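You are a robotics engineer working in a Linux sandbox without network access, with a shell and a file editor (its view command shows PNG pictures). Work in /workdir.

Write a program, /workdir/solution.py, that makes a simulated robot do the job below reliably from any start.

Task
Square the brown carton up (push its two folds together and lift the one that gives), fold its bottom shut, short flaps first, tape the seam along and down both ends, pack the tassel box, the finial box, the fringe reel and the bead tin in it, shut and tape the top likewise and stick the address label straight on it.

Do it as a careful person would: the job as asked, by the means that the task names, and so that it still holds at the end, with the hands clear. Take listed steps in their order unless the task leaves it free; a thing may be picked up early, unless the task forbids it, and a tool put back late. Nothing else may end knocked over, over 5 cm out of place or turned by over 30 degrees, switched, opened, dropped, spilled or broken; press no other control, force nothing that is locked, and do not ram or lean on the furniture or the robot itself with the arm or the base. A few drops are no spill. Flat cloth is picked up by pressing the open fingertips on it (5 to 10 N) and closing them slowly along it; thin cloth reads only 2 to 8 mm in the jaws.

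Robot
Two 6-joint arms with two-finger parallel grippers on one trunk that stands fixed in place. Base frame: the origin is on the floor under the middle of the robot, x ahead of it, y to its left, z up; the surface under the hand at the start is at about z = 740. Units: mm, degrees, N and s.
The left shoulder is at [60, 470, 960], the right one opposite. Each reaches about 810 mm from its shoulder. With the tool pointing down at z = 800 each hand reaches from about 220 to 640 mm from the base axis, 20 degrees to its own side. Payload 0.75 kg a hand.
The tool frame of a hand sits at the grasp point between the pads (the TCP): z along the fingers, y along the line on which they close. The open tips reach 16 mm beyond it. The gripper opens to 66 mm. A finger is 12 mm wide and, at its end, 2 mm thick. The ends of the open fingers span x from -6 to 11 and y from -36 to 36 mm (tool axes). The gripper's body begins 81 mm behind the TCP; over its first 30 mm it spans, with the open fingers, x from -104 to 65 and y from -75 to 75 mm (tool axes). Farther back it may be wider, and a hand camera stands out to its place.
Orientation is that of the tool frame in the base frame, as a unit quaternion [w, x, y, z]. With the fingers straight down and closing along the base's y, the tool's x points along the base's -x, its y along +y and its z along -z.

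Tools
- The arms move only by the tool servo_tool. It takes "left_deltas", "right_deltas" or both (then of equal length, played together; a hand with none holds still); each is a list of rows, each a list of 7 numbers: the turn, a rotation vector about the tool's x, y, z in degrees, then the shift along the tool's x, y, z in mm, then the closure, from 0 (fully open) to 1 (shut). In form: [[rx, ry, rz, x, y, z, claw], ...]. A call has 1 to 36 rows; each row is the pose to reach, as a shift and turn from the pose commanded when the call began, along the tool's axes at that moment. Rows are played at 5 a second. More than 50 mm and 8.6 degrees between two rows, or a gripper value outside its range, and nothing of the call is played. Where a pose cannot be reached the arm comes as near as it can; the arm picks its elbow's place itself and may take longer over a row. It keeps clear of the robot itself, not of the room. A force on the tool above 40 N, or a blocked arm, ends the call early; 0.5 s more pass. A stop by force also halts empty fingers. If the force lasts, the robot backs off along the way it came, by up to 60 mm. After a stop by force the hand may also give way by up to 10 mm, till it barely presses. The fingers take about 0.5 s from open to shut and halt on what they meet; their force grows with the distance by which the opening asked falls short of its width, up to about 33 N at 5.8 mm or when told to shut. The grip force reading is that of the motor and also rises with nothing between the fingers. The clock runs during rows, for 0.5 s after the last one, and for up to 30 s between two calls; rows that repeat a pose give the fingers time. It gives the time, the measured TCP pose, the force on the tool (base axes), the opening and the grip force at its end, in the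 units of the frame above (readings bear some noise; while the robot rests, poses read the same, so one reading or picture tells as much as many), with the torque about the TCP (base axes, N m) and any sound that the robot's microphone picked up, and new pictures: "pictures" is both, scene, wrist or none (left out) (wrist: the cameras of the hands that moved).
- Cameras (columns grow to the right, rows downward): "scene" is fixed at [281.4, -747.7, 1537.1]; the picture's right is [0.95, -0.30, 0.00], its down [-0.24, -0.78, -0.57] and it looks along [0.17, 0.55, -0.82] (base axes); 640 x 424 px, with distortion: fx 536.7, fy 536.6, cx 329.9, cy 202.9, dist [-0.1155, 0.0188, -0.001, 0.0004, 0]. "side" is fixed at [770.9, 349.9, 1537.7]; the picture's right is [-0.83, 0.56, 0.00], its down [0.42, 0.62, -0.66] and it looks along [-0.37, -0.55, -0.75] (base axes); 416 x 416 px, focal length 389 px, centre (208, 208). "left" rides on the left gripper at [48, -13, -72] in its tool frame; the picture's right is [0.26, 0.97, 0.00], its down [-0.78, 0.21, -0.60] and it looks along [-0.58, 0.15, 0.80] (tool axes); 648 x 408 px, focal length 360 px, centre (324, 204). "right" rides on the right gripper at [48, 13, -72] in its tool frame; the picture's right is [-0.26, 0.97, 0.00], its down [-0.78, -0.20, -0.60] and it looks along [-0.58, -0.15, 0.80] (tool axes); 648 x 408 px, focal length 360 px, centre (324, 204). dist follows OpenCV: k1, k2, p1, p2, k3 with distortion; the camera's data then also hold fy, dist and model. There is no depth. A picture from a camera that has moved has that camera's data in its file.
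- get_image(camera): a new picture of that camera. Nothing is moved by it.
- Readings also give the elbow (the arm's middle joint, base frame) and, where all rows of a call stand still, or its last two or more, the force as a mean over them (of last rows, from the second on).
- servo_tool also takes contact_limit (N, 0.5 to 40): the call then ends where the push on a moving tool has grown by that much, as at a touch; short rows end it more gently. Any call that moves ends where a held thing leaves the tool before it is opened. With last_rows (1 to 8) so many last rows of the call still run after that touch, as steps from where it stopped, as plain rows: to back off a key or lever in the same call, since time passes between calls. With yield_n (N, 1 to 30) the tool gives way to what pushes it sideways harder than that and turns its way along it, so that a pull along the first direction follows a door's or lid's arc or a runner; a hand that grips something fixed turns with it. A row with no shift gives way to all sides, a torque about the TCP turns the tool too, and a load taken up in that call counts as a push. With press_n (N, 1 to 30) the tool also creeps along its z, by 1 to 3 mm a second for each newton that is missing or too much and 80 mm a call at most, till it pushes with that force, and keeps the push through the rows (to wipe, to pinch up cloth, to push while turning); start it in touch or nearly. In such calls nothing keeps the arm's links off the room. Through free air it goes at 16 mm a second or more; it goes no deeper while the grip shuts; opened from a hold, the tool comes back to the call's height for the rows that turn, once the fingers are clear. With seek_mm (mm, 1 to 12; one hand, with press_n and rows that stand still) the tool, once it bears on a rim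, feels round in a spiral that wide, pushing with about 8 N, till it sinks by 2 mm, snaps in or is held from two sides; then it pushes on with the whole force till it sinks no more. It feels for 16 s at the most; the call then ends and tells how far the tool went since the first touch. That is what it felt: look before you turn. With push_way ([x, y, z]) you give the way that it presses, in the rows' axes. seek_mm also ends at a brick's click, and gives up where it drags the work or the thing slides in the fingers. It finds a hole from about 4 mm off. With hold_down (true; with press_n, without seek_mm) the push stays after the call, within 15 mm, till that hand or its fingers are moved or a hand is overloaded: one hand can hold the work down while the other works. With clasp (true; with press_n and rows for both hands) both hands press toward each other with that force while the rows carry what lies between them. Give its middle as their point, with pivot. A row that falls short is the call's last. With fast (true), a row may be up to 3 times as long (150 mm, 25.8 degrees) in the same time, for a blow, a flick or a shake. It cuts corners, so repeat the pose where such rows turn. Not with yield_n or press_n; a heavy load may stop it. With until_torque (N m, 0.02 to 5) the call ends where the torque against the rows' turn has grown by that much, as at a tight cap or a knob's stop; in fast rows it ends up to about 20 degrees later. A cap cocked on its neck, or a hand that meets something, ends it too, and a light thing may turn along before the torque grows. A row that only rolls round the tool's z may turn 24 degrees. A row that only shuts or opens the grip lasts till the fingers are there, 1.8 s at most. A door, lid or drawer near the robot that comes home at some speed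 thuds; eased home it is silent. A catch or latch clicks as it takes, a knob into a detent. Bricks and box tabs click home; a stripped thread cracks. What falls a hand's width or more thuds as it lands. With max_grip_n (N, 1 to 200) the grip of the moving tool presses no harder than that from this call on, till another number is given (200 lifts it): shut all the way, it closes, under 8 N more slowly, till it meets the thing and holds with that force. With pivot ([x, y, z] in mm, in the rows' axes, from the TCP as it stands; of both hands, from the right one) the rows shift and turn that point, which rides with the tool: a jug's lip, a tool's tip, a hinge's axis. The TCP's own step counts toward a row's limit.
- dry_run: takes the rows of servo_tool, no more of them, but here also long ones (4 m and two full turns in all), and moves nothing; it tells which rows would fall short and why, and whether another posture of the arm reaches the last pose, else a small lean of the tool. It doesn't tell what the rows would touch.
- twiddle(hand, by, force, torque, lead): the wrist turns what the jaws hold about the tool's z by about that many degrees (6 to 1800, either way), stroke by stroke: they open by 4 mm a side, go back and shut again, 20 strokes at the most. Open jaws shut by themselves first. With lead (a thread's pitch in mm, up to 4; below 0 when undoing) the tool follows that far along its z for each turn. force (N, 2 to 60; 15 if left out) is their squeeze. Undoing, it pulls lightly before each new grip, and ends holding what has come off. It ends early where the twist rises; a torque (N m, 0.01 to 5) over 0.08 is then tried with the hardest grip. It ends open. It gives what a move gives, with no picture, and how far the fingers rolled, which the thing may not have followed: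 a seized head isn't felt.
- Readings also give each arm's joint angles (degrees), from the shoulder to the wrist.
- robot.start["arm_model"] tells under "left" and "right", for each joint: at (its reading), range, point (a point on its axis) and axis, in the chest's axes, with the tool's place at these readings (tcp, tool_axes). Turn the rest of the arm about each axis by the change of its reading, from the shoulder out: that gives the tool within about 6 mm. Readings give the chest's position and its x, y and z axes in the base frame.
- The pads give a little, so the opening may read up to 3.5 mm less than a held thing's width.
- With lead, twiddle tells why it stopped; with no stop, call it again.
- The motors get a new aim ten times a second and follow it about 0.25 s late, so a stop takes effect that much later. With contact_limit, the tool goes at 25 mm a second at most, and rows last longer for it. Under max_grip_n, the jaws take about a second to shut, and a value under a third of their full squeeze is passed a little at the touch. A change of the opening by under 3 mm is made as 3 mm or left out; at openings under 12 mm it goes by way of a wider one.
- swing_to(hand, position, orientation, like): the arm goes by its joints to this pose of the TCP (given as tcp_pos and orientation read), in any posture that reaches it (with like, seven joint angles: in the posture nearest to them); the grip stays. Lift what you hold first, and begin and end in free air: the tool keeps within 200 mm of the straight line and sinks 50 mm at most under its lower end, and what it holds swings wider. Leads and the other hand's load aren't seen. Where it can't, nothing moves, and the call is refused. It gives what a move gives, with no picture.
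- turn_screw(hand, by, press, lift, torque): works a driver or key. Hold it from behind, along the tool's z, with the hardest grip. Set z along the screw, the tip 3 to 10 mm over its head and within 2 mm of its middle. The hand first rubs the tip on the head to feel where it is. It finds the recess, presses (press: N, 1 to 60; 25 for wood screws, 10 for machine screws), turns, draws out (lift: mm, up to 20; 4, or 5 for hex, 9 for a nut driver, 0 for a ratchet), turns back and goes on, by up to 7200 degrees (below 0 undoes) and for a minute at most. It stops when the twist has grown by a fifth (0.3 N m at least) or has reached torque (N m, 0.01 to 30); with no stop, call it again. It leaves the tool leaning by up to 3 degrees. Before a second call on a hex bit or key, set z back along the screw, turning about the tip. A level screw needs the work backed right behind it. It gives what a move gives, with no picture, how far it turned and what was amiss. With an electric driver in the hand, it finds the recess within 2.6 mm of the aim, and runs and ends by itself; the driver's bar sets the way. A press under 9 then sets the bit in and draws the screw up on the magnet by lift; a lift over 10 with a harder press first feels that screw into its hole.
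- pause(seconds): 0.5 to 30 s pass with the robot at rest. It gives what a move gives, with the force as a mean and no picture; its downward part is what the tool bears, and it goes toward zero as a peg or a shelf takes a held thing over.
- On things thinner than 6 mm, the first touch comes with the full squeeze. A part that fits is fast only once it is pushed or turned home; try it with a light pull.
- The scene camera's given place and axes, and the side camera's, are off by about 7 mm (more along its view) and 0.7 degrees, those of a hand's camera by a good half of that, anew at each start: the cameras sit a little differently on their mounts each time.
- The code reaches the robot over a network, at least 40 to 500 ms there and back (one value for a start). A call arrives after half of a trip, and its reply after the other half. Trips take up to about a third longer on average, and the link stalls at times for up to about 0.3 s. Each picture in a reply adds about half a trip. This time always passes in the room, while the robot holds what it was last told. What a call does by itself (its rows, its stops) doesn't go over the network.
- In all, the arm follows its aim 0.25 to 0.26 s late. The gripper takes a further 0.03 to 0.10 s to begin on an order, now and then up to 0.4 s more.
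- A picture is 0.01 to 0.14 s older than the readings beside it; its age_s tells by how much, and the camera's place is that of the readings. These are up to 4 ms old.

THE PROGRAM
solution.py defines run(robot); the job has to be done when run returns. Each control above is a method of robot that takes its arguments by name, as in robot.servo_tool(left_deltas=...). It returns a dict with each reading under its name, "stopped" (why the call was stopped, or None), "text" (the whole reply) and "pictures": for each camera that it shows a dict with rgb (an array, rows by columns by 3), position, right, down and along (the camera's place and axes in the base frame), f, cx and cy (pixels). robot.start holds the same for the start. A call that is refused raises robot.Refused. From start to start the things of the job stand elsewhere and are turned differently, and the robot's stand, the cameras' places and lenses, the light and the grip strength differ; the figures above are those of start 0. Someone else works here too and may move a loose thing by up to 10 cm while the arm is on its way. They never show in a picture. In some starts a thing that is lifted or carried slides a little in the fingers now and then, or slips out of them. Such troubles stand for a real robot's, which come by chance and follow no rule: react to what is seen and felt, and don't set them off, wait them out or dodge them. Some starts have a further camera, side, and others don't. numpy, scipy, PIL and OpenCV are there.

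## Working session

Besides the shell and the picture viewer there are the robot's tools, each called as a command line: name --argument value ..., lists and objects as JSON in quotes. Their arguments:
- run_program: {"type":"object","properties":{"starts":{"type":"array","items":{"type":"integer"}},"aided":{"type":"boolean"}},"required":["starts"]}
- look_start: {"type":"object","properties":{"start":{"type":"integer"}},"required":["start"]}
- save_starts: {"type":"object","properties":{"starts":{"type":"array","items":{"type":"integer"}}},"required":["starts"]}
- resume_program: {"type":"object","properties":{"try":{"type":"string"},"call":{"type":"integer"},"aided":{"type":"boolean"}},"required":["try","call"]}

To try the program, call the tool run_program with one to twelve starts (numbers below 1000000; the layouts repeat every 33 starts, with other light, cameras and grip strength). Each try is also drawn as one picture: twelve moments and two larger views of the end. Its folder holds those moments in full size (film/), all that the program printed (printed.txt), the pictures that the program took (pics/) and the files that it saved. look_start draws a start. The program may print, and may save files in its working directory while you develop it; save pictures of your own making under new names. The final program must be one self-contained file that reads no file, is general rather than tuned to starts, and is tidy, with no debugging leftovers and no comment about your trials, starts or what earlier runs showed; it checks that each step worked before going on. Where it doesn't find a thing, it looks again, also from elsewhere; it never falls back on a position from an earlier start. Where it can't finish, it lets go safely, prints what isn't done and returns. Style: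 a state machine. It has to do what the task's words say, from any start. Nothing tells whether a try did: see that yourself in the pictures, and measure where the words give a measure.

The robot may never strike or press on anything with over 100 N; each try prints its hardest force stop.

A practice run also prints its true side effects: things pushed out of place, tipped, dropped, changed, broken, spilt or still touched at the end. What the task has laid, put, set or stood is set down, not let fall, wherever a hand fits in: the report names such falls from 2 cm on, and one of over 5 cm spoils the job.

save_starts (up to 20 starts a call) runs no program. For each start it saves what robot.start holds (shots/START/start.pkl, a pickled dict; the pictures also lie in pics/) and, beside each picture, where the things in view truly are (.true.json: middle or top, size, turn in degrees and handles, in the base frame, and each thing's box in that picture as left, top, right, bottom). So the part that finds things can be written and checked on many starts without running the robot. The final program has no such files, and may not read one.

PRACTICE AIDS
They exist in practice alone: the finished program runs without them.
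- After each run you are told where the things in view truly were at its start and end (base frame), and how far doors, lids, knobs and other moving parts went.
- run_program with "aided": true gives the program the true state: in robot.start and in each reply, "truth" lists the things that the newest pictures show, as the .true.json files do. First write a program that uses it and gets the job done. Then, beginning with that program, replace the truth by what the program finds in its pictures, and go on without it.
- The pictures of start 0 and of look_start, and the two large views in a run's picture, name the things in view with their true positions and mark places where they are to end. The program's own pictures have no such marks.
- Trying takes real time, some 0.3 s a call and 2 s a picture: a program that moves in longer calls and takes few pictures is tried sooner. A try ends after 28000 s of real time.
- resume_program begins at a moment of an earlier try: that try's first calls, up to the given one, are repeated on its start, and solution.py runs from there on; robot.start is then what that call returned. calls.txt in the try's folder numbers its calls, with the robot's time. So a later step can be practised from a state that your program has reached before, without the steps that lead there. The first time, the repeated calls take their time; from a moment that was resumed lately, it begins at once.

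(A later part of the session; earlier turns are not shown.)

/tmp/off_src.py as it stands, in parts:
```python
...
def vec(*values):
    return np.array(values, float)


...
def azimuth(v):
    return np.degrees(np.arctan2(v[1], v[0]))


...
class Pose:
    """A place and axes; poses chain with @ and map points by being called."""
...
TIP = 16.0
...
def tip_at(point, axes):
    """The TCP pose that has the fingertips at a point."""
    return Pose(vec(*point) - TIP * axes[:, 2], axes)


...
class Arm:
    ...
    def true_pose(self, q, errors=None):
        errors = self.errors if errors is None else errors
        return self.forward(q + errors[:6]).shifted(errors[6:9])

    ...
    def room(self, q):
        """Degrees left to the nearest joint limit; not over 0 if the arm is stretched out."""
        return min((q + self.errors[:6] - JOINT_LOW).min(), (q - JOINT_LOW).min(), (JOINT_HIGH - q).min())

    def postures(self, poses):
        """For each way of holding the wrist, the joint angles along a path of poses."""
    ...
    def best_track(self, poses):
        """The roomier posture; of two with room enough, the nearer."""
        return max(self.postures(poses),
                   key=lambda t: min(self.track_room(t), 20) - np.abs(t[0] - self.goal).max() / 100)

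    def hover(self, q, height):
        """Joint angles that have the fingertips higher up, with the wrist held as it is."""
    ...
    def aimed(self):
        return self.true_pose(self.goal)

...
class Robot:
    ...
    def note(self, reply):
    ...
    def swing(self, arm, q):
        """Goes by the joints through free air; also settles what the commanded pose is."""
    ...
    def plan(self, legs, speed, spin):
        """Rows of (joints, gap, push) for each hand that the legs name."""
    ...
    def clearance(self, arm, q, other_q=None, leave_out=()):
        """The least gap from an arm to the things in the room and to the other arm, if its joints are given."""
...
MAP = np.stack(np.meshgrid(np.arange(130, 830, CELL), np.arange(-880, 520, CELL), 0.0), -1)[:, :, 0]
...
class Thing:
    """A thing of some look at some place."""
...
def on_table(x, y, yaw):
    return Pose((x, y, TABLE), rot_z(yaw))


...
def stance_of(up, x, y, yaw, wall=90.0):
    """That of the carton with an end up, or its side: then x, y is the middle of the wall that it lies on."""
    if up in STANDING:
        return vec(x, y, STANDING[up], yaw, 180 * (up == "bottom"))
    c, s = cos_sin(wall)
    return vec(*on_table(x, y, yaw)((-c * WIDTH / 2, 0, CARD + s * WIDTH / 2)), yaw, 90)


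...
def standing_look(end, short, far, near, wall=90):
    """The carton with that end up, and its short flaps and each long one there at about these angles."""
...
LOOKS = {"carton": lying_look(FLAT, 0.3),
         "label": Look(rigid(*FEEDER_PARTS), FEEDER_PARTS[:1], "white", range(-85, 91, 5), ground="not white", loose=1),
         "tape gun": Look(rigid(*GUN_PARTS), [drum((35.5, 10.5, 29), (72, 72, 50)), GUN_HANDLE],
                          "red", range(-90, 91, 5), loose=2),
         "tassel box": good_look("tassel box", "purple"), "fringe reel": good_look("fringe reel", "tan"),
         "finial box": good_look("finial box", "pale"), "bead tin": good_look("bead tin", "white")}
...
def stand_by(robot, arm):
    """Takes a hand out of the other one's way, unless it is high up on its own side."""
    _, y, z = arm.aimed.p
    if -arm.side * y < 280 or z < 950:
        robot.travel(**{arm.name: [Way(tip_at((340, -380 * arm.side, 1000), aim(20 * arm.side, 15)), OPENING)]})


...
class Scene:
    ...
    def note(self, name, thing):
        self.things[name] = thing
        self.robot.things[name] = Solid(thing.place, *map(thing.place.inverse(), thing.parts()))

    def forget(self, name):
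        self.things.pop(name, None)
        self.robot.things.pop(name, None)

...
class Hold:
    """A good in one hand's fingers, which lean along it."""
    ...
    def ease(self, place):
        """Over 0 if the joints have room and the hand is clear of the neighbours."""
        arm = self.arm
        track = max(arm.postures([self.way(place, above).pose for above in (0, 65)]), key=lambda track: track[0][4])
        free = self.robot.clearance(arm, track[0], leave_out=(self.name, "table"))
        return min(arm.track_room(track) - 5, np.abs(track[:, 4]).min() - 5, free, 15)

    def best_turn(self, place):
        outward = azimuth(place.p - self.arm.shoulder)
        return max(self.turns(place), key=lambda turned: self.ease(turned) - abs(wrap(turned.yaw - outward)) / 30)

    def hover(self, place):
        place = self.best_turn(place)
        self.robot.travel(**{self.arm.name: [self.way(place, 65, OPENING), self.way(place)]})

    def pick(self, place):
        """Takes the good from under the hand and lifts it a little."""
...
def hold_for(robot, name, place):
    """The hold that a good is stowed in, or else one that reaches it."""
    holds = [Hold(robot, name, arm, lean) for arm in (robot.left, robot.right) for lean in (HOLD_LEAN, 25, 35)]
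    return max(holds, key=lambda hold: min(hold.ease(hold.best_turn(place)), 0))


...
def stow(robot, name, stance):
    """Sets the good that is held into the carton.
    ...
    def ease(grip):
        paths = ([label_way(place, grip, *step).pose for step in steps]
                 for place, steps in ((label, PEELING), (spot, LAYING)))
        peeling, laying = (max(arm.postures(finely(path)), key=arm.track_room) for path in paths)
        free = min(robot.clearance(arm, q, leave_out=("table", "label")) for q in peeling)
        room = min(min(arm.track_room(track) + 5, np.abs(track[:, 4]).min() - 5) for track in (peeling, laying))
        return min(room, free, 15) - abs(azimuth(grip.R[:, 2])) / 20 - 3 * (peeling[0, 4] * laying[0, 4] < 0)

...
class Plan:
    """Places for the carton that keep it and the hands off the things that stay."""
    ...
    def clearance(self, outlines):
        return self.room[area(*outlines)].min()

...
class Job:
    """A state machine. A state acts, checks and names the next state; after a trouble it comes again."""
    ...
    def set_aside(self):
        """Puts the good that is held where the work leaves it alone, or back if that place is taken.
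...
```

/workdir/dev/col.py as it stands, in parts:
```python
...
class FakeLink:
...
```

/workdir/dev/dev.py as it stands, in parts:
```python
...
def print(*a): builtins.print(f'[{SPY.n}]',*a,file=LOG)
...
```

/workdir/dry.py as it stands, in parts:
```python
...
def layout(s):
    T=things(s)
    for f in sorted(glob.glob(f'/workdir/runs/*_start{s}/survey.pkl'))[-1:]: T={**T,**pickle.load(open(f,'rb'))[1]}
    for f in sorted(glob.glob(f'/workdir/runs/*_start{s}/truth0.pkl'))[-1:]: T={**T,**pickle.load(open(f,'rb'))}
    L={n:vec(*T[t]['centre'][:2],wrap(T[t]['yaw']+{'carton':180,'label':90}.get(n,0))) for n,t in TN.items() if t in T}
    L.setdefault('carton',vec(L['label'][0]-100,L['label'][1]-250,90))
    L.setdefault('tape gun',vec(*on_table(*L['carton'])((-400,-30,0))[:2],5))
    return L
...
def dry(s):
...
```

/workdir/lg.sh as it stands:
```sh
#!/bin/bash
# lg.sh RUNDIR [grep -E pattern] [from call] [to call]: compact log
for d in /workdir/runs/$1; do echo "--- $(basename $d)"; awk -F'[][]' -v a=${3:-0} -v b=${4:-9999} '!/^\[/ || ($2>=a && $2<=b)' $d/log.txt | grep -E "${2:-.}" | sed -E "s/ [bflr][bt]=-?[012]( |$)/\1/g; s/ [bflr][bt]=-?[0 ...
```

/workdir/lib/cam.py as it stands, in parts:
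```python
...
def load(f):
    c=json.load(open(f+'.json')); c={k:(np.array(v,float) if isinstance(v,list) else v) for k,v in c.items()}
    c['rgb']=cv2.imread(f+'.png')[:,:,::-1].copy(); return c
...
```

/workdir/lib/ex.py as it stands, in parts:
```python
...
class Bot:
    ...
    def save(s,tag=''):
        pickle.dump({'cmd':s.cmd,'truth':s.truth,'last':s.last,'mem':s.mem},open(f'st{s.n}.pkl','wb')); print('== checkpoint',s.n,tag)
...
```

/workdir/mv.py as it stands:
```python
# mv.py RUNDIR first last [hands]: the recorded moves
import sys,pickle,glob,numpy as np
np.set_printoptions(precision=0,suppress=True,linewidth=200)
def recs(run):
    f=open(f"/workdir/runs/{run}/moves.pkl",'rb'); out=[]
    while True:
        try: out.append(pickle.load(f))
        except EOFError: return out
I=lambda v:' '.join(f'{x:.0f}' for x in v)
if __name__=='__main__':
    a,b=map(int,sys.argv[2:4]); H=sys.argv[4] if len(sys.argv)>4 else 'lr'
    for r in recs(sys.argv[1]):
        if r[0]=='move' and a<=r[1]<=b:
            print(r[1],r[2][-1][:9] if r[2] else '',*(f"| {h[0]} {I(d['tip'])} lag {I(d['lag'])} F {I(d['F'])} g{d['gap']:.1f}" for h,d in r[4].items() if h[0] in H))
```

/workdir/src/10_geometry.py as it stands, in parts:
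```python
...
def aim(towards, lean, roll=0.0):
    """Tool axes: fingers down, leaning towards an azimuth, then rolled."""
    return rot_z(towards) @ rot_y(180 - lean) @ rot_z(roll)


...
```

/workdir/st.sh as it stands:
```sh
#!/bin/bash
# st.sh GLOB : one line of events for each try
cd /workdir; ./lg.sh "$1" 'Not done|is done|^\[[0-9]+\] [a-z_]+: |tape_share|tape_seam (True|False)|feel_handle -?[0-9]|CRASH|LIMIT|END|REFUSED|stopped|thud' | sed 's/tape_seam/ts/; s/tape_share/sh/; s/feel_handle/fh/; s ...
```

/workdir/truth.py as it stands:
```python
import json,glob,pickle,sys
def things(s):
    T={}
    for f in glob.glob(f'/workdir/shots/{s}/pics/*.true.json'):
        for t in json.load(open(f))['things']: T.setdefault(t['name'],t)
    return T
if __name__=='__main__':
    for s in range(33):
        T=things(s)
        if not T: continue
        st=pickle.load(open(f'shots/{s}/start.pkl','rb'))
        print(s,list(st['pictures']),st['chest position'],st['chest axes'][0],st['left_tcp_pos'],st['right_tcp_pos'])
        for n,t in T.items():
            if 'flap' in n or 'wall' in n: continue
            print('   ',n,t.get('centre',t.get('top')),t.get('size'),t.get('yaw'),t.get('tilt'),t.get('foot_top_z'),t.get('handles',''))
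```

```bash
cd /workdir; ./st.sh '077_*' | cut -c1-260; cat runs/077_start23/log.txt | cut -c1-200 | head -90
```

```text
077_start23;155 Not done: the job from the step square_up at the cartons bottom on cannot make the folds give.;161 END t=367;
077_start26;132 fh -1.59;152 ts True;165 sh 1.0;181 sh 1.0;181 sh 0.20;287 fh -1.81;307 ts True;319 sh 1.0;339 The job is done.;345 END t=933;
077_start56;136 fh -3.63;156 ts True;169 sh 1.0;185 sh 1.0;185 sh 0.10;288 fh -3.73;308 ts True;320 sh 1.0;344 The job is done.;350 END t=837;
077_start57;139 fh -4.01;159 ts False;172 sh 1.0;192 fh -3.52;212 ts True;225 sh 1.0;241 sh 1.0;241 sh 0.13;344 fh -4.37;364 ts False;376 sh 1.0;396 fh -4.60;416 ts False;428 sh 1.0;447 fh -3.50;467 ts True;479 sh 1.0;503 The job is done.;509 END t=1183;
077_start58;149 fh -2.55;169 ts True;182 sh 1.0;198 sh 1.0;198 sh 0.10;302 fh -2.25;322 ts True;334 sh 1.0;358 The job is done.;364 END t=1000;
077_start59;117 fh -1.56;137 ts True;150 sh 1.0;166 sh 1.0;166 sh 0.27;269 fh -1.52;289 ts True;301 sh 1.0;322 The job is done.;328 END t=834;
077_start60;128 fh -2.66;148 ts True;161 sh 1.0;177 sh 1.0;177 sh 0.10;280 fh -2.38;300 ts True;312 sh 1.0;336 The job is done.;342 END t=811;
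077_start61;128 fh -1.94;148 ts True;161 sh 1.0;177 sh 1.0;177 sh 0.13;283 fh -1.57;303 ts True;315 sh 1.0;339 The job is done.;345 END t=847;
077_start62;179 fh -0.92;199 ts True;212 sh 1.0;228 sh 1.0;228 sh 0.13;331 fh 0.24;351 ts True;364 sh 1.0;388 The job is done.;394 END t=886;
077_start63;136 fh -2.63;156 ts True;168 sh 1.0;184 sh 1.0;184 sh 0.13;237 ! pick stopped in row 3 left hand: the held thing left the tool; ;237 pack: the left hand has lost what it held;304 fh -2.72;324 ts True;336 sh 1.0;360 The job is done.;366 END t=869;
[0] == survey bottom t=0
[23]    calibrated cpu16 {'carton': None, 'label': None, 'tape gun': None, 'tassel box': None, 'fringe reel': None, 'finial box': None, 'bead tin': None}
[23] == make_room bottom t=38
[26]    see tassel box [339.1 -30.7  40.6] off None cpu0.0 
[34] == make_room bottom t=78
[36]    see fringe reel [474.1 -45.1   0. ] off None cpu0.0 
[44] == make_room bottom t=98
[46]    see tassel box [475.4 107.3 -44. ] off None cpu0.0 
[48]    see finial box [335.2 204.1  67.5] off None cpu0.0 
[48]    see fringe reel [423.7 191.3 -45. ] off None cpu0.0 
[48]    see bead tin [546.  174.7  -0. ] off None cpu0.0 
[48] == draw_near bottom t=104
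[51] == draw_near bottom t=113
[51] == make_room bottom t=113
[54]    see carton [ 422.4 -210.6   56.4    2.1] off None cpu1.0 ? None
[56]    see tassel box [475.6 107.4 -44.1] off None cpu0.0 
[58]    see finial box [335.  204.3  67.1] off None cpu0.0 
[58]    see fringe reel [423.7 191.4 -45. ] off None cpu0.0 
[58]    see bead tin [545.8 175.2  -0. ] off None cpu0.1 
[58] == draw_near bottom t=125
[61] == draw_near bottom t=135
[61] == make_room bottom t=135
[64]    see carton [ 414.9 -203.8   58.4    2.3] off None cpu1.0 ? None
[66]    see tassel box [475.1 107.6 -44.1] off None cpu0.0 
[68]    see finial box [335.  204.2  67.2] off None cpu0.0 
[68]    see fringe reel [423.6 191.3 -45. ] off None cpu0.0 
[68]    see bead tin [545.8 175.2  -0. ] off None cpu0.1 
[68] == draw_near bottom t=145
[71] == draw_near bottom t=154
[71] == make_room bottom t=154
[74]    see carton [ 412.2 -201.5   58.2    2.1] off None cpu1.2 ? None
[76]    see tassel box [475.4 107.4 -44.1] off None cpu0.0 
[78]    see finial box [335.2 204.2  67.1] off None cpu0.0 
[78]    see fringe reel [423.8 191.3 -45. ] off None cpu0.0 
[78]    see bead tin [546.1 175.2  -0. ] off None cpu0.1 
[78] == draw_near bottom t=165
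[81] == draw_near bottom t=174
[81] == make_room bottom t=174
[84]    see carton [ 410.2 -200.4   58.4    2.3] off None cpu0.9 ? None
[86]    see tassel box [475.4 107.5 -44.1] off None cpu0.0 
[88]    see finial box [335.1 204.3  67. ] off None cpu0.0 
[88]    see fringe reel [423.8 191.5 -45. ] off None cpu0.0 
[88]    see bead tin [545.9 175.3  -0. ] off None cpu0.1 
[88] == draw_near bottom t=185
[88] == square_up bottom t=185
[90]    ! ['start_folds'] ['left hand out of reach, approached as far as the arm can: row 7 (row 7: joint 2 at its end (1 is at the shoulder); short by 6.0 mm and 0.0 degrees)']
[94] == square_up bottom t=205
[98]    see carton [ 410.4 -199.5   58.6    2.4] off None cpu0.1 ? None
[100]    ! ['start_folds'] ["right hand out of reach, approached as far as the arm can: row 6 (row 6: the arm would meet the robot's body; short by 7.0 mm and 0.0 degrees)"]
[102]    ! ['start_folds'] ['left hand out of reach, approached as far as the arm can: row 3 (row 3: joint 2 at its end (1 is at the shoulder); short by 10.0 mm and 1.0 degrees)']
[103]    ! ['start_folds'] ["right hand out of reach, approached as far as the arm can: row 6 (row 6: the arm would meet the robot's body; short by 13.0 mm and 1.0 degrees)"]
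[104]    ! ['start_folds'] ["right hand out of reach, approached as far as the arm can: row 1 (row 1: the arm would meet the robot's body; short by 3.0 mm and 0.0 degrees)"]
[104] == square_up bottom t=230
[105]    ! ['look_from'] ["right hand out of reach, approached as far as the arm can: row 4 (row 4: the arm would meet the robot's body; short by 7.0 mm and 10.0 degrees)"]
[109]    see carton NOT FOUND off None cpu2.0 ? None
[111]    see carton [ 410.6 -199.9   58.4    2. ] off None cpu0.1 ? None
[113]    ! ['start_folds'] ['left hand out of reach, approached as far as the arm can: row 7 (row 7: joint 2 at its end (1 is at the shoulder); short by 6.0 mm and 0.0 degrees)']
[117] == square_up bottom t=263
[121]    see carton [ 410.3 -199.6   58.5    2.5] off None cpu0.1 ? None
[123]    ! ['start_folds'] ["right hand out of reach, approached as far as the arm can: row 6 (row 6: the arm would meet the robot's body; short by 4.0 mm and 0.0 degrees)"]
[126]    ! ['start_folds'] ["right hand out of reach, approached as far as the arm can: row 8 (row 8: the arm would meet the robot's body; short by 11.0 mm and 1.0 degrees)"]
[127]    ! ['start_folds'] ["right hand out of reach, approached as far as the arm can: row 1 (row 1: the arm would meet the robot's body; short by 4.0 mm and 0.0 degrees)"]
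[127] == square_up bottom t=292
[128]    ! ['look_from'] ["right hand out of reach, approached as far as the arm can: row 1 (row 1: the arm would meet the robot's body; short by 2.0 mm and 5.0 degrees)"]
[131]    see carton [ 410.6 -198.2   58.7    1.9] off None cpu0.1 ? None
[132]    ! ['start_folds'] ['left hand out of reach, approached as far as the arm can: row 2 (row 2: joint 2 at its end (1 is at the shoulder); short by 11.0 mm and 1.0 degrees)']
[134]    ! ['start_folds'] ['left hand out of reach, approached as far as the arm can: row 10 (row 10: joint 2 at its end (1 is at the shoulder); short by 9.0 mm and 1.0 degrees)']
[138] == square_up bottom t=316
[139]    ! ['look_from'] ['right hand out of reach, approached as far as the arm can: row 7 (row 7: joint 6 at its end (1 is at the shoulder); short by 4.0 mm and 5.0 degrees)']
[143]    see carton NOT FOUND off None cpu2.0 ? None
[145]    see carton [ 410.3 -200.4   58.4    2.2] off None cpu0.1 ? None
[147]    ! ['start_folds'] ['left hand out of reach, approached as far as the arm can: row 7 (row 7: joint 2 at its end (1 is at the shoulder); short by 7.0 mm and 0.0 degrees)']
[151] == square_up bottom t=349
[155]    see carton [ 410.3 -199.7   58.6    2.3] off None cpu0.1 ? None
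[155] Not done: the job from the step 'square_up' at the carton's bottom on (cannot make the folds give).
[161] END t=367 ? None
```

```bash
cd /workdir; grep -E "see carton|== (draw|square|stand)|!" runs/077_start56/log.txt | head -24 | cut -c1-160; echo; grep -E "see carton|== (draw|square|stand)|!" runs/077_start62/log.txt | head -24 | cut -c1-160; cat dry.py | head -80; grep -nE "^(LENGTH|WIDTH|FLAT|LONG_HINGE|FLAP|CARD|TABLE|MAP|CELL)" src/*.py
```

```text
[48] == draw_near bottom t=98
[51] == draw_near bottom t=106
[54]    see carton [ 397.  -173.7   76.1    2.3] off None cpu0.1 ? None
[58] == draw_near bottom t=116
[61] == draw_near bottom t=125
[64]    see carton [ 374.4 -158.2   88.2    2.5] off None cpu0.1 ? None
[68] == draw_near bottom t=133
[68] == square_up bottom t=133
[74] == square_up bottom t=154
[77]    see carton [ 376.8 -156.3   89.    20.7] off None cpu0.1 ? None
[84] == square_up bottom t=177
[87]    see carton [ 376.9 -156.6   89.5   72.5] off None cpu0.2 ? None
[87] == stand_up bottom t=181
[90] == stand_up bottom t=198
[93]    see carton [369.  -80.4 105.7  90.5   0.4   0.    0.    0. ] off None cpu0.1 ? None
[100]    see carton [367.7 -79.8 106.9  90.1  -1.   90.    0.3  90.1] off None cpu0.2 ? None
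[109]    see carton [ 378.  -150.   131.8   92.6   -1.5   90.     1.1   90.1] off None cpu0.1 ? None
[121]    see carton [ 388.3 -164.   136.4   87.8   88.9   90.    90.    88.8] off None cpu0.2 ? None
[121]    see carton [ 388.3 -164.   136.5   87.8   88.9   90.    90.    88.7] off None cpu0.1 ? None
[144]    ! ['tape_seam'] ['heard: rip']
[145]    ! ['tape_seam'] ['heard: rip']
[148]    ! ['tape_seam'] ['heard: rip, rip, rip, rip']
[150]    ! ['tape_seam'] ['heard: rip, rip, rip']
[152]    ! ['tape_seam'] ['heard: rip']

[60] == draw_near bottom t=117
[63] == draw_near bottom t=125
[66]    see carton [ 414.5 -215.3   85.8    2.9] off None cpu0.1 ? None
[72] == draw_near bottom t=136
[75] == draw_near bottom t=144
[78]    see carton [ 412.5 -212.6   85.8    2.9] off None cpu0.1 ? None
[84] == draw_near bottom t=154
[87] == draw_near bottom t=162
[90]    see carton [ 410.4 -210.8   86.     2.9] off None cpu0.1 ? None
[96] == draw_near bottom t=172
[99] == draw_near bottom t=180
[102]    see carton [ 409.9 -209.8   86.2    2.9] off None cpu0.1 ? None
[108] == draw_near bottom t=190
[108] == square_up bottom t=190
[114] == square_up bottom t=210
[117]    see carton [ 411.7 -208.    86.5   20.8] off None cpu0.1 ? None
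[124] == square_up bottom t=234
[127]    see carton [ 412.7 -209.7   86.3   72. ] off None cpu0.2 ? None
[127] == stand_up bottom t=238
[132] == stand_up bottom t=258
[137]    see carton [367.1 -80.8 105.9  92.1  -0.9  -1.7   2.1   0. ] off None cpu0.2 ? None
[144]    see carton [368.3 -80.8 107.1  90.9  -1.5  90.    2.8  90.2] off None cpu0.2 ? None
[153]    see carton [ 377.5 -152.4  132.7   92.    -1.7   90.     2.1   90. ] off None cpu0.1 ? None
[165]    see carton [ 382.1 -166.7  134.    87.    89.    90.    90.6   89.6] off None cpu0.2 ? None
# dry.py [starts..] : the whole job offline, kinematic, with the truth for vision; prints the least clearances of each step
import sys
exec(open('/workdir/dev/off.py').read()); exec(open('/workdir/dev/col.py').read())
from truth import things
TABLES=pickle.load(open('/workdir/dev/tables.pkl','rb'))
def layout(s):
    T=things(s)
    for f in sorted(glob.glob(f'/workdir/runs/*_start{s}/survey.pkl'))[-1:]: T={**T,**pickle.load(open(f,'rb'))[1]}
    for f in sorted(glob.glob(f'/workdir/runs/*_start{s}/truth0.pkl'))[-1:]: T={**T,**pickle.load(open(f,'rb'))}
    L={n:vec(*T[t]['centre'][:2],wrap(T[t]['yaw']+{'carton':180,'label':90}.get(n,0))) for n,t in TN.items() if t in T}
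    L.setdefault('carton',vec(L['label'][0]-100,L['label'][1]-250,90))
    L.setdefault('tape gun',vec(*on_table(*L['carton'])((-400,-30,0))[:2],5))
    return L
_sample=sample; SAMPLE=lambda im,*a,**k:np.ones(3) if im is None else _sample(im,*a,**k)
LIMIT=3; VERBOSE='-v' in sys.argv
def dry(s):
    g=globals(); L=layout(s); job=Job(FakeLink(s)); r=job.robot; d=Dry(r); g['D']=d; d.scene=job.scene; out=[]
    g['snap']=lambda *a:type('S',(),{'shows':lambda *a:True,'tinted':lambda *a:None,'project':lambda *a:None})(); g['is_shut']=lambda *a:True; g['tape_share']=lambda *a:1; g['locate']=lambda sh,l,o,e:Thing(l[0],*e); g['sample']=SAMPLE; g['print']=lambda *a:0 if 'is done' in a[0] else __builtins__.print(*a)
    g['feel_handle']=lambda *a:0
    g['calibrate']=lambda *a:{n:Thing(LOOKS[n],*v) for n,v in L.items()}
    def table(*a):
        if s in TABLES: return TABLES[s]
        P=np.array(list(L.values())); x=max(185,min(290,P[1:,0].min()-45)); return (MAP[...,0]>x)&(MAP[...,1]<max(P[:,1].max()+130,300))
    g['table_in']=table
    job.scene.see=lambda name,shots,looks=None:(looks and job.scene.note(name,Thing(looks[0],*job.scene[name].values[:3]))) or True
    def watch(fn,skip=(),grip=None):
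        meth=fn in('hover','pick','put'); f=ORIG.setdefault(fn,getattr(Hold,fn) if meth else g[fn])
        def w(*a,**k):
            old=d.skip; nm=a[0].name if meth else a[1] if fn=='stow' else ''; d.skip=set(skip)|{nm}
            if fn=='pick': d.grip=GOODS[nm][1]
            if fn=='take_gun': d.grip=22
            f0=len(d.frames)
            try: res=f(*a,**k)
            finally:
                t=d.take(LIMIT); d.skip=old
                if t or VERBOSE: out.append(f'{fn} {nm[:4]}@{f0}-{len(d.frames)} {t}')
            if fn=='take_gun': d.gun=GUN_GRIP
            if fn=='tape_seam': res=True
            if fn in('put','stow','return_gun'): d.grip=None
            if fn=='put': parks.append((nm[:4],a[0].arm.name[0],int(a[0].lean),*a[1].p[:2].round().astype(int).tolist()))
            if fn=='drag_carton': parks.append(('drag',*np.round(a[2][-1]).astype(int).tolist()))
            return res
        setattr(Hold,fn,w) if meth else g.__setitem__(fn,w)
    parks=[]
    for fn in ('look_from','show_label','hover','pick','put','hover_over_gun','return_gun'): watch(fn)
    for fn in ('drag_carton','start_folds','square_carton','turn_carton','slide_carton','fold_short_flaps','fold_long_flaps','tape_seam','stow','stick_label'): watch(fn,['carton'])
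    watch('take_gun',['tape gun']); watch('take_label',['label'])
    job.recover=lambda:(_ for _ in ()).throw(SystemExit)
    t0=time.time()
    try: job.run()
    except SystemExit: pass
    p=job.plan
    print(f'#{s} {"" if d.rows>2500 else "INCOMPLETE"} {d.rows/5:.0f}s {d.calls}c cpu{time.time()-t0:.0f} open',p.opening.round(),'E',p.closing[:2],'turn',p.turning[:2],parks)
    for o in out: print('     ',o)
    sys.stdout.flush(); return job,d
ORIG={}
if __name__=='__main__':
    A=sys.argv[1:]; idx=[int(a[1:]) for a in A if a[0]=='@']
    for s in [int(a) for a in A if a.isdigit()]: job,d=dry(s)
    if idx: draw([d.frames[i] for i in idx])
src/10_geometry.py:22:TABLE = 740.0
src/30_seeing.py:10:CELL = 2.5  # of the map of the table
src/30_seeing.py:11:MAP = np.stack(np.meshgrid(np.arange(130, 830, CELL), np.arange(-880, 520, CELL), 0.0), -1)[:, :, 0]
src/35_things.py:5:LENGTH, WIDTH, CARD, FLAP, SLOT = 240.0, 170.0, 3.5, 85.0, 3.0  # inside measures; the card's thickness
src/35_things.py:6:LONG_HINGE, SHORT_HINGE = 51.0, 47.0  # from the walls' middle
src/35_things.py:8:FLAT = 2.0  # degrees between the walls of the flat carton
src/35_things.py:9:FLAT_LENGTH = LENGTH + WIDTH
src/80_places.py:14:FLAT_FOOT = zone((LENGTH - FLAT_LENGTH) / 2, 0, FLAT_LENGTH, 2 * (LONG_HINGE + FLAP))
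```

save_starts --starts '[23,24,25,26,27,28,29,30,31,32]'

```text
shots/23: start.pkl, pics/000_scene.true.json, pics/000_right.true.json, pics/000_left.true.json, pics/000_side.true.json
shots/24: start.pkl, pics/000_scene.true.json, pics/000_right.true.json, pics/000_left.true.json, pics/000_side.true.json
shots/25: start.pkl, pics/000_scene.true.json, pics/000_right.true.json, pics/000_left.true.json, pics/000_side.true.json
shots/26: start.pkl, pics/000_scene.true.json, pics/000_right.true.json, pics/000_left.true.json, pics/000_side.true.json
shots/27: start.pkl, pics/000_scene.true.json, pics/000_right.true.json, pics/000_left.true.json, pics/000_side.true.json
shots/28: start.pkl, pics/000_scene.true.json, pics/000_right.true.json, pics/000_left.true.json, pics/000_side.true.json
shots/29: start.pkl, pics/000_scene.true.json, pics/000_right.true.json, pics/000_left.true.json, pics/000_side.true.json
shots/30: start.pkl, pics/000_scene.true.json, pics/000_right.true.json, pics/000_left.true.json, pics/000_side.true.json
shots/31: start.pkl, pics/000_scene.true.json, pics/000_right.true.json, pics/000_left.true.json, pics/000_side.true.json
shots/32: start.pkl, pics/000_scene.true.json, pics/000_right.true.json, pics/000_left.true.json, pics/000_side.true.json
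```

```bash
cd /workdir; (timeout 550 python3 dry.py 23 24 25 26 27 > /tmp/d1.txt 2>&1 &  timeout 550 python3 dry.py 28 29 30 31 32 > /tmp/d2.txt 2>&1; wait); cat /tmp/d1.txt /tmp/d2.txt | cut -c1-230; python3 mv.py 077_start62 61 66 r | cut -c1-200
```

```text
#23  696s 240c cpu21 open [ 370. -170.   88.] E [ 382. -152.] turn [ 388. -150.] [('tass', 'l', 15, 475, 105), ('frin', 'l', 25, 425, 192), ('drag', 370, -170, 88)]
#24  681s 232c cpu21 open [ 410. -150.  104.] E [ 382. -152.] turn [ 388. -150.] [('tass', 'l', 15, 422, 272), ('drag', 410, -150, 104)]
      take_gun @67-71 r.finger/leaflet:-27
      return_gun @88-94 r.gun/leaflet:-99 r.finger/leaflet:-27
      take_gun @177-181 r.gun/leaflet:-97 r.finger/leaflet:-27
      return_gun @198-204 r.gun/leaflet:-99 r.finger/leaflet:-27
#25  734s 261c cpu23 open [ 400. -160.   98.] E [ 382. -152.] turn [ 388. -150.] [('fini', 'l', 15, 355, 200), ('frin', 'l', 15, 508, 238), ('tass', 'r', 15, 372, 12), ('tass', 'l', 15, 418, 250), ('drag', 400, -160, 98)]
#26  698s 245c cpu22 open [ 424. -149.  107.] E [ 382. -152.] turn [ 388. -150.] [('fini', 'l', 15, 425, 185), ('tass', 'l', 15, 475, 275), ('frin', 'l', 15, 582, 302)]
      return_gun @105-111 r.gun/leaflet:-9
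      take_gun @194-198 r.gun/leaflet:-5
      return_gun @215-221 r.gun/leaflet:-9
#27  690s 241c cpu21 open [420. -70.  96.] E [ 382. -152.] turn [ 368. -130.] [('fini', 'l', 15, 452, 248), ('tass', 'l', 15, 492, 328), ('drag', 420, -70, 96)]
      return_gun @97-103 r.gun/leaflet:-5
      take_gun @186-190 r.gun/leaflet:-5
      return_gun @207-213 r.gun/leaflet:-5
#28  674s 231c cpu21 open [400. -70. 104.] E [ 392. -132.] turn [378. -90.] [('fini', 'l', 15, 338, 258), ('drag', 400, -70, 104)]
      hover_over_gun @65-67 r.d405/platform:-29 roomr:-2
      take_gun @67-71 r.d405/platform:-50 roomr:-2
      tape_seam @71-87 roomr:0
      return_gun @88-94 r.d405/platform:-50 roomr:-2
      look_from @94-95 roomr:0
      turn_carton @103-105 r.d405/tape gun:1
      hover_over_gun @175-177 r.d405/platform:-29 roomr:-2
      take_gun @177-181 r.d405/platform:-50 roomr:-2
      tape_seam @181-197 roomr:-0
      return_gun @198-204 r.d405/platform:-50 roomr:-2
      look_from @204-205 roomr:-0
#29  733s 261c cpu24 open [ 380. -200.  104.] E [ 382. -152.] turn [ 388. -160.] [('fini', 'l', 15, 515, 205), ('tass', 'l', 15, 340, 248), ('frin', 'r', 15, 372, 12), ('frin', 'l', 15, 578, 272), ('drag', 380, -200, 104)]
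      slide_carton @135-137 l.cam/label:2
#30  686s 236c cpu22 open [370. -80.  96.] E [ 372. -132.] turn [368. -90.] [('tass', 'l', 15, 362, 340), ('drag', 370, -80, 96)]
      return_gun @88-94 r.gun/leaflet:-11
      turn_carton @103-105 l.d405/finial box:-1
      slide_carton @106-110 l.cam/label:3
      take_gun @181-185 r.gun/leaflet:-8
      return_gun @202-208 r.gun/leaflet:-11
#31  690s 240c cpu22 open [ 428. -144.   95.] E [ 382. -152.] turn [ 388. -150.] [('frin', 'l', 15, 392, 255), ('tass', 'l', 15, 480, 275)]
#32  703s 245c cpu22 open [420. -80. 107.] E [ 382. -152.] turn [ 388. -150.] [('tass', 'l', 15, 528, 275), ('frin', 'l', 15, 452, 152), ('drag', 420, -80, 107)]
      return_gun @101-107 r.gun/leaflet:-58
      take_gun @190-194 r.gun/leaflet:-57
      return_gun @211-217 r.gun/leaflet:-58
61 drag_cart | r 471 -330 798 lag -0 1 -2 F -9 -3 2 g65.9
62 drag_cart | r 400 -283 754 lag -1 -1 -0 F 7 3 -5 g65.9
63 drag_cart | r 401 -283 809 lag 0 -0 -1 F -1 -1 -6 g65.9
64 look_from | r 374 -568 1018 lag 2 -1 -2 F 1 1 -6 g65.9
```

```bash
cd /workdir; cat > dev/t7.py <<'EOF'
import sys; sys.argv=sys.argv[:1]
exec(open('/workdir/dry.py').read().split("ORIG={}")[0])
for s,places in ((23,[(497,-246,63),(422,-210,56),(370,-170,88)]),(29,[(480,-251,86),(412,-212,86),(380,-200,104)])):
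    L=layout(s); job=Job(FakeLink(s)); r=job.robot
    for n in ('label','carton'): job.scene.note(n,Thing(LOOKS[n],*L[n]))
    left=r.left
    for az in (-85,-70,-55):
      for across in (0,35,70):
        o=[]
        for p in places:
            pose=tip_at(on_table(*p)((92,across,0)),aim(az,38,-90))
            q=left.best_track([pose])[0]
            o.append((round(left.room(q)),round(r.clearance(left,q,leave_out=('carton','table')))))
        print(s,az,across,o)
EOF
python3 dev/t7.py; grep -n "def aim" -A10 src/10_geometry.py
```

```text
23 -85 0 [(-13, -7), (-13, -8), (17, 57)]
23 -85 35 [(-13, -9), (0, 0), (20, 69)]
23 -85 70 [(-13, -9), (10, 16), (23, 34)]
23 -70 0 [(-13, -8), (-13, 0), (19, 83)]
23 -70 35 [(-13, -7), (5, 11), (22, 56)]
23 -70 70 [(-13, -2), (13, 39), (24, 21)]
23 -55 0 [(-13, -8), (-6, 12), (19, 82)]
23 -55 35 [(-13, -2), (6, 36), (22, 47)]
23 -55 70 [(-7, 9), (13, 66), (24, 12)]
29 -85 0 [(-13, 16), (4, 13), (14, 31)]
29 -85 35 [(-13, 34), (10, 21), (16, 55)]
29 -85 70 [(-8, 45), (14, 39), (17, 21)]
29 -70 0 [(-13, 17), (8, 6), (16, 36)]
29 -70 35 [(-13, 28), (12, 23), (17, 41)]
29 -70 70 [(-1, 34), (16, 46), (18, 7)]
29 -55 0 [(-13, 10), (8, 14), (16, 56)]
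29 -55 35 [(-13, 25), (12, 36), (17, 32)]
29 -55 70 [(0, 41), (16, 57), (17, -2)]
86:def aim(towards, lean, roll=0.0):
87-    """Tool axes: fingers down, leaning towards an azimuth, then rolled."""
88-    return rot_z(towards) @ rot_y(180 - lean) @ rot_z(roll)
89-
90-
91-class Pose:
92-    """A place and axes; poses chain with @ and map points by being called."""
93-
94-    def __init__(self, p, R=None):
95-        self.p = np.array(p, float)
96-        self.R = np.eye(3) if R is None else R
```

```bash
cd /workdir; grep -E "see (tassel|finial|fringe)|== pack|== make" runs/077_start26/log.txt | cut -c1-120 | head -30; ls runs/076_start26/pics | grep png | tail -12 | tr '\n' ' '; sed -n 165,196p runs/076_start26/calls.txt | tr '\n' ';'; cat src/39_scene.py | sed -n 1,70p
```

```text
[23] == make_room bottom t=40
[26]    see finial box [415.  177.8 101.7] off None cpu0.0 
[34] == make_room bottom t=81
[36]    see tassel box [332.2 129.7  83. ] off None cpu0.0 
[44] == make_room bottom t=102
[46]    see fringe reel [422.1  68.4  -0. ] off None cpu0.0 
[54] == make_room bottom t=122
[56]    see tassel box [307.  198.2 -45.1] off None cpu0.0 
[56]    see finial box [423.1 188.  -44.6] off None cpu0.0 
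[56]    see fringe reel [478.3 260.7 -30. ] off None cpu0.0 
[181] == pack top t=502
[188]    see tassel box [306.2 199.1 -44.8] off None cpu0.0 
[196] == pack top t=550
[201]    see finial box [422.4 188.2 -44.6] off None cpu0.0 
[209] == pack top t=580
[214]    see fringe reel [478.9 261.2 -30. ] off None cpu0.0 
[222] == pack top t=610
[235] == pack top t=642
183_right.png 186_right.png 194_left.png 196_right.png 203_left.png 204_right.png 209_left.png 210_right.png 212_left.png 222_left.png 225_left.png 227_left.png 165 465.8 s get_image;166 466.4 s get_image;167 475.5 s servo_tool;168 480.9 s servo_tool;169 486.9 s servo_tool;170 487.3 s get_image;171 487.9 s get_image;172 491.2 s servo_tool;173 491.7 s get_image;174 493.8 s servo_tool;175 499.2 s servo_tool;176 501.3 s servo_tool;177 502.8 s servo_tool;178 506.1 s servo_tool;179 507.3 s swing_to;180 508.8 s servo_tool;181 509.9 s swing_to;182 511.9 s servo_tool;183 512.3 s get_image;184 517.8 s servo_tool;185 518.2 s get_image;186 523.9 s servo_tool;187 524.3 s get_image;188 526.6 s servo_tool;189 529.7 s servo_tool;190 531.2 s servo_tool;191 539.0 s servo_tool;192 542.1 s servo_tool;193 543.6 s servo_tool;194 544.9 s swing_to;195 546.4 s servo_tool;196 547.5 s swing_to;class Scene:
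    """The things as they were last seen; the robot keeps clear of them."""

    def __init__(self, robot):
        self.robot, self.things = robot, {}

    def __getitem__(self, name):
        return self.things[name]

    def note(self, name, thing):
        self.things[name] = thing
        self.robot.things[name] = Solid(thing.place, *map(thing.place.inverse(), thing.parts()))

    def forget(self, name):
        self.things.pop(name, None)
        self.robot.things.pop(name, None)

    def others(self, name):
        return [thing for other, thing in self.things.items() if other != name]

    def see(self, name, shots, looks=None):
        """Seeks a thing in these pictures, first where it should be; tells whether it is there."""
        expected = self[name].values[:3] if name in self.things else None
        thing = locate(shots, looks or [LOOKS[name]], self.others(name), expected)
        if thing:
            self.note(name, thing)
        return thing is not None

    def search(self, name, looks=None):
        """Looks down on where a thing was last seen, then on one spot after another; gives the pictures."""
        hands = HANDS[::-1] if name == "tape gun" else HANDS
        spots = [(hand, spot) for hand in hands for spot in LOOKOUTS[hand]]
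        if name in self.things:
            spots.insert(0, (hands[0], self[name].values[:2]))
        for hand, spot in spots:
            arm = self.robot.arms[hand]
            if not arm.busy:
                shots = look_from(self.robot, **{hand: overview(self.robot, arm, spot)})
                if self.see(name, shots, looks):
                    return shots
        raise Trouble(f"the {name} is nowhere to be seen")

    def confirm(self, names):
        """Looks whether these things still lie where they were seen, and seeks those that do not."""
        robot, shots = self.robot, []
        for name in names:
            if name in self.things and not any(shot.shows(self[name].place.p) for shot in shots):
                stand_by(robot, robot.right)
                shots += look_from(robot, left=overview(robot, robot.left, self[name].place.p))
            if not (shots and self.see(name, shots)):
                self.search(name)

    def approach(self, name, go_near):
        """Gives a thing's place once a last look shows it where `go_near`, which gives the hand it used, has gone.

        If that look cannot make it out, two looks from afar will do.
        """
        if name not in self.things:
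            self.search(name)
        looks = 0
        for _ in range(6):
            before = self[name].place
            sure = self.see(name, [snap(self.robot, go_near(before))]) or looks > 1
            if not sure:
                self.search(name)
            still = before.apart(self[name].place)[0] < 10 and abs(wrap(before.yaw - self[name].place.yaw, 180)) < 10
            if sure and still:
                return self[name].place
            looks = (looks + 1) * still
        raise Trouble(f"the {name} does not keep still")
```

```bash
cd /workdir; python3 - <<'EOF'
from PIL import Image
import glob,os
fs=sorted(glob.glob('runs/076_start26/pics/*left.png'))[-5:]
print(fs)
W=Image.new('RGB',(432*3,272*2))
for i,f in enumerate(fs): W.paste(Image.open(f).resize((432,272)),(432*(i%3),272*(i//3)))
W.save('v/m.png')
EOF
python3 mv.py 077_start26 185 196 l | cut -c1-160
```

```text
['runs/076_start26/pics/209_left.png', 'runs/076_start26/pics/212_left.png', 'runs/076_start26/pics/222_left.png', 'runs/076_start26/pics/225_left.png', 'runs/076_start26/pics/227_left.png']
187 hover | l 306 197 811 lag -1 -1 1 F 2 -0 4 g65.8
189 pick | l 304 198 745 lag -2 -1 0 F 2 -1 4 g65.8
190 pick | l 305 198 745 lag -1 -1 -0 F -1 1 3 g46.8
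191 pick | l 305 199 804 lag -2 0 -1 F -2 2 -7 g46.8
192 stow | l 385 -54 967 lag -2 -1 0 F -5 12 -2 g46.8
193 stow | l 383 -55 770 lag -4 -2 -1 F -8 17 2 g46.8
194 stow | l 384 -55 759 lag -4 -3 2 F -9 17 5 g46.8
195 stow | l 384 -55 758 lag -3 -3 1 F -7 14 2 g60.8
196 stow | l 386 -54 962 lag -2 -2 -5 F -0 0 -6 g60.8
```

View /workdir/v/m.png

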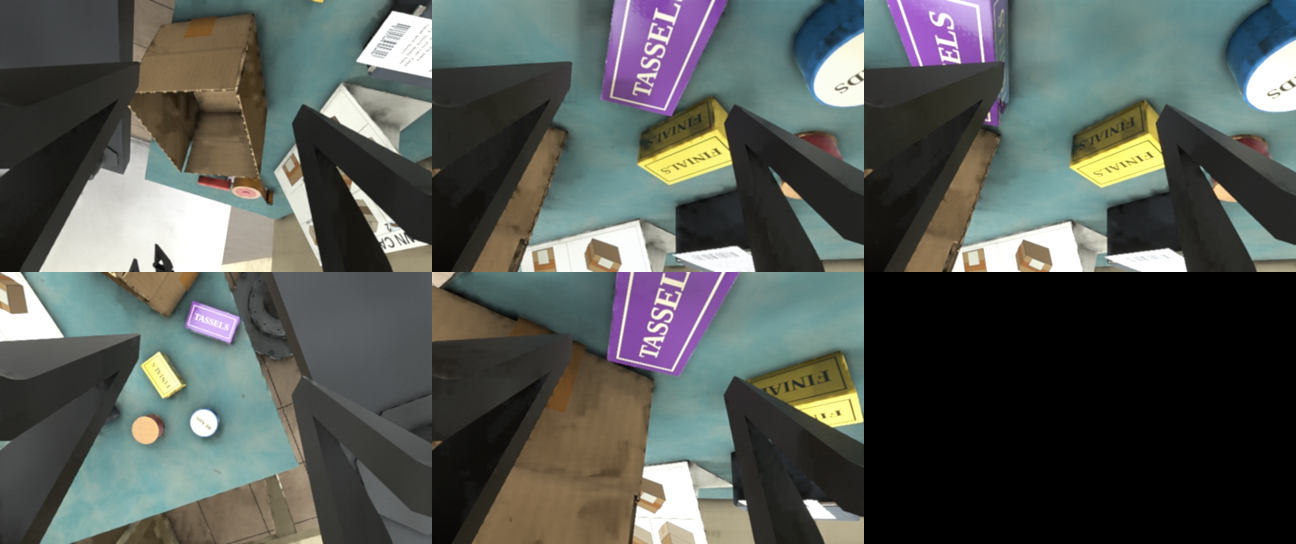

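```bash
cd /workdir; cat > dev/t8.py <<'EOF'
import sys,json; sys.argv=sys.argv[:1]
exec(open('/workdir/dry.py').read().split("ORIG={}")[0])
j=json.load(open('runs/076_start26/pics/227_left.json')); print({k:j[k] for k in ('position','right','down','along')})
j0=json.load(open('runs/076_start26/pics/212_left.json')); print({k:j0[k] for k in ('position','along')})
job=Job(FakeLink(26)); r=job.robot; left=r.left
def tool(j):
    Rc=np.array([j['right'],j['down'],j['along']]).T; Rt=np.array([[0.26,0.97,0],[-0.78,0.21,-0.60],[-0.58,0.15,0.80]]).T
    R=Rc@np.linalg.inv(Rt); u,_,v=np.linalg.svd(R); R=u@v
    return Pose(vec(*j['position'])-R@vec(48,-13,-72),R)
for jj in (j0,j):
    P=tool(jj); print(P.p.round(),azimuth(P.R[:,2]),[t[0].round() for t in left.postures([P])])
EOF
python3 dev/t8.py; sed -n 1,80p src/38_survey.py | grep -n "def stand_by" -A12
```

```text
{'position': [225.2, 177.9, 866.6], 'right': [0.4495, 0.8866, -0.1097], 'down': [0.4953, -0.145, 0.8566], 'along': [0.7435, -0.4393, -0.5043]}
{'position': [260.5, 245.7, 883.4], 'along': [0.6485, -0.4009, -0.6471]}
[315. 212. 824.] -46.91167378102157 [array([ 45.,  11., 127.,   1.,  28.,   2.]), array([  45.,   11.,  127., -179.,  -28., -178.])]
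[289. 140. 820.] -41.18457824326184 [array([ 59.,  15., 126., -23.,  18.,  39.]), array([  59.,   15.,  126.,  157.,  -18., -141.])]
25:def stand_by(robot, arm):
26-    """Takes a hand out of the other one's way, unless it is high up on its own side."""
27-    _, y, z = arm.aimed.p
28-    if -arm.side * y < 280 or z < 950:
29-        robot.travel(**{arm.name: [Way(tip_at((340, -380 * arm.side, 1000), aim(20 * arm.side, 15)), OPENING)]})
30-
31-
32-def look_round(robot):
33-    """Pictures from many postures, taken well over whatever stands on the table."""
34-    robot.things["unseen"] = Solid(Pose(TABLE * UP), block((500, 0, 40), (800, 1800, 90)))
35-    shots = []
36-    for pair in SURVEY:
37-        shots += look_from(robot, **{name: view(robot.arms[name], eye, (*target, TABLE), roll)
```

```bash
cd /workdir; cat >> dev/t8.py <<'EOF'
d=Dry(r); D=d; d.scene=job.scene
L=layout(26)
for n,v in {'label':L['label'],'finial box':(422,188,-45),'fringe reel':(479,261,0),'bead tin':(374,295,0)}.items(): job.scene.note(n,Thing(LOOKS[n],*v))
job.scene.note('carton',Thing(standing_look('top',0,0,0),360,-72,122))
for a in r.arms.values(): r.swing(a,a.read)
osw=r.swing
def sw(a,q): print('  SWING',a.goal.round(),'->',q.round(),a.aimed.p.round(),a.true_pose(q).p.round()); osw(a,q)
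r.swing=sw
P=tool(j); tip=P((0,0,TIP)); place=on_table(tip[0],tip[1],-41.2)
job.scene.note('tassel box',Thing(LOOKS['tassel box'],tip[0],tip[1],-41.2))
h=hold_for(r,'tassel box',place); print(h.arm.name,h.lean,h.ease(h.best_turn(place)),h.best_turn(place).yaw)
stand_by(r,r.right); h.hover(place); print('hover',left.goal.round())
d.grip=50; h.pick(place); print('picked',left.goal.round()); job.scene.forget('tassel box')
stow(r,'tassel box',stance_of('top',360,-72,122)); print(left.goal.round())
EOF
python3 dev/t8.py | tail -8
```

```text
{'position': [225.2, 177.9, 866.6], 'right': [0.4495, 0.8866, -0.1097], 'down': [0.4953, -0.145, 0.8566], 'along': [0.7435, -0.4393, -0.5043]}
{'position': [260.5, 245.7, 883.4], 'along': [0.6485, -0.4009, -0.6471]}
[315. 212. 824.] -46.91167378102157 [array([ 45.,  11., 127.,   1.,  28.,   2.]), array([  45.,   11.,  127., -179.,  -28., -178.])]
[289. 140. 820.] -41.18457824326184 [array([ 59.,  15., 126., -23.,  18.,  39.]), array([  59.,   15.,  126.,  157.,  -18., -141.])]
left 15.0 10.71523284824329 -41.2
hover [ 57.  16. 119.  -8.  31.  22.]
picked [ 57.  17. 119.  -8.  30.  23.]
[ 64.  34.  62. -22.  57.   9.]
```

```bash
cd /workdir; python3 - <<'EOF'
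s=open('dev/t8.py').read()
s=s.replace("h=hold_for(r,'tassel box',place);","h=Hold(r,'tassel box',left,25);")
s=s.replace("stow(r,'tassel box',stance_of('top',360,-72,122)); print(left.goal.round())","""job.scene.note('tape gun',Thing(LOOKS['tape gun'],588,-534,14)); job.plan=Plan(job.scene); job.table=(MAP[...,0]>235)&(MAP[...,1]<430); job.hold=h; job.picked_at=place
job.plan.opening=vec(424,-149,107)
job.set_aside(); print(left.goal.round(), job.scene['tassel box'].values)""")
open('dev/t8.py','w').write(s)
EOF
python3 dev/t8.py | tail -6; grep -h "swing" runs/07*/log.txt | cut -c1-150 | sort | uniq -c | head; python3 - <<'EOF'
import glob,pickle,collections
c=collections.Counter()
for f in glob.glob('/workdir/runs/07[157]*/calls.txt'):
    c[f.split('/')[3]]=open(f).read().count('swing_to')
print(sorted(c.values()))
EOF
```

```text
[315. 212. 824.] -46.91167378102157 [array([ 45.,  11., 127.,   1.,  28.,   2.]), array([  45.,   11.,  127., -179.,  -28., -178.])]
[289. 140. 820.] -41.18457824326184 [array([ 59.,  15., 126., -23.,  18.,  39.]), array([  59.,   15.,  126.,  157.,  -18., -141.])]
left 25 3.208144900746431 -41.2
hover [ 59.  14. 127. -26.  17.  41.]
picked [ 59.  15. 127. -27.  16.  43.]
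[  48.   32.   94.    1.   79. -178.] [300.  197.5 -45. ]
      1 [129]    REFUSED swing_to it found no way there; nothing moved
      1 [131] stand_up: the right arm cannot swing: it found no way there; nothing moved
[12, 12, 12, 12, 13, 14, 14, 14, 14, 14, 14, 14, 14, 14, 14, 14, 16, 16, 16, 16, 16, 16, 16, 16, 18, 18, 18, 18, 18, 18, 20, 20]
```

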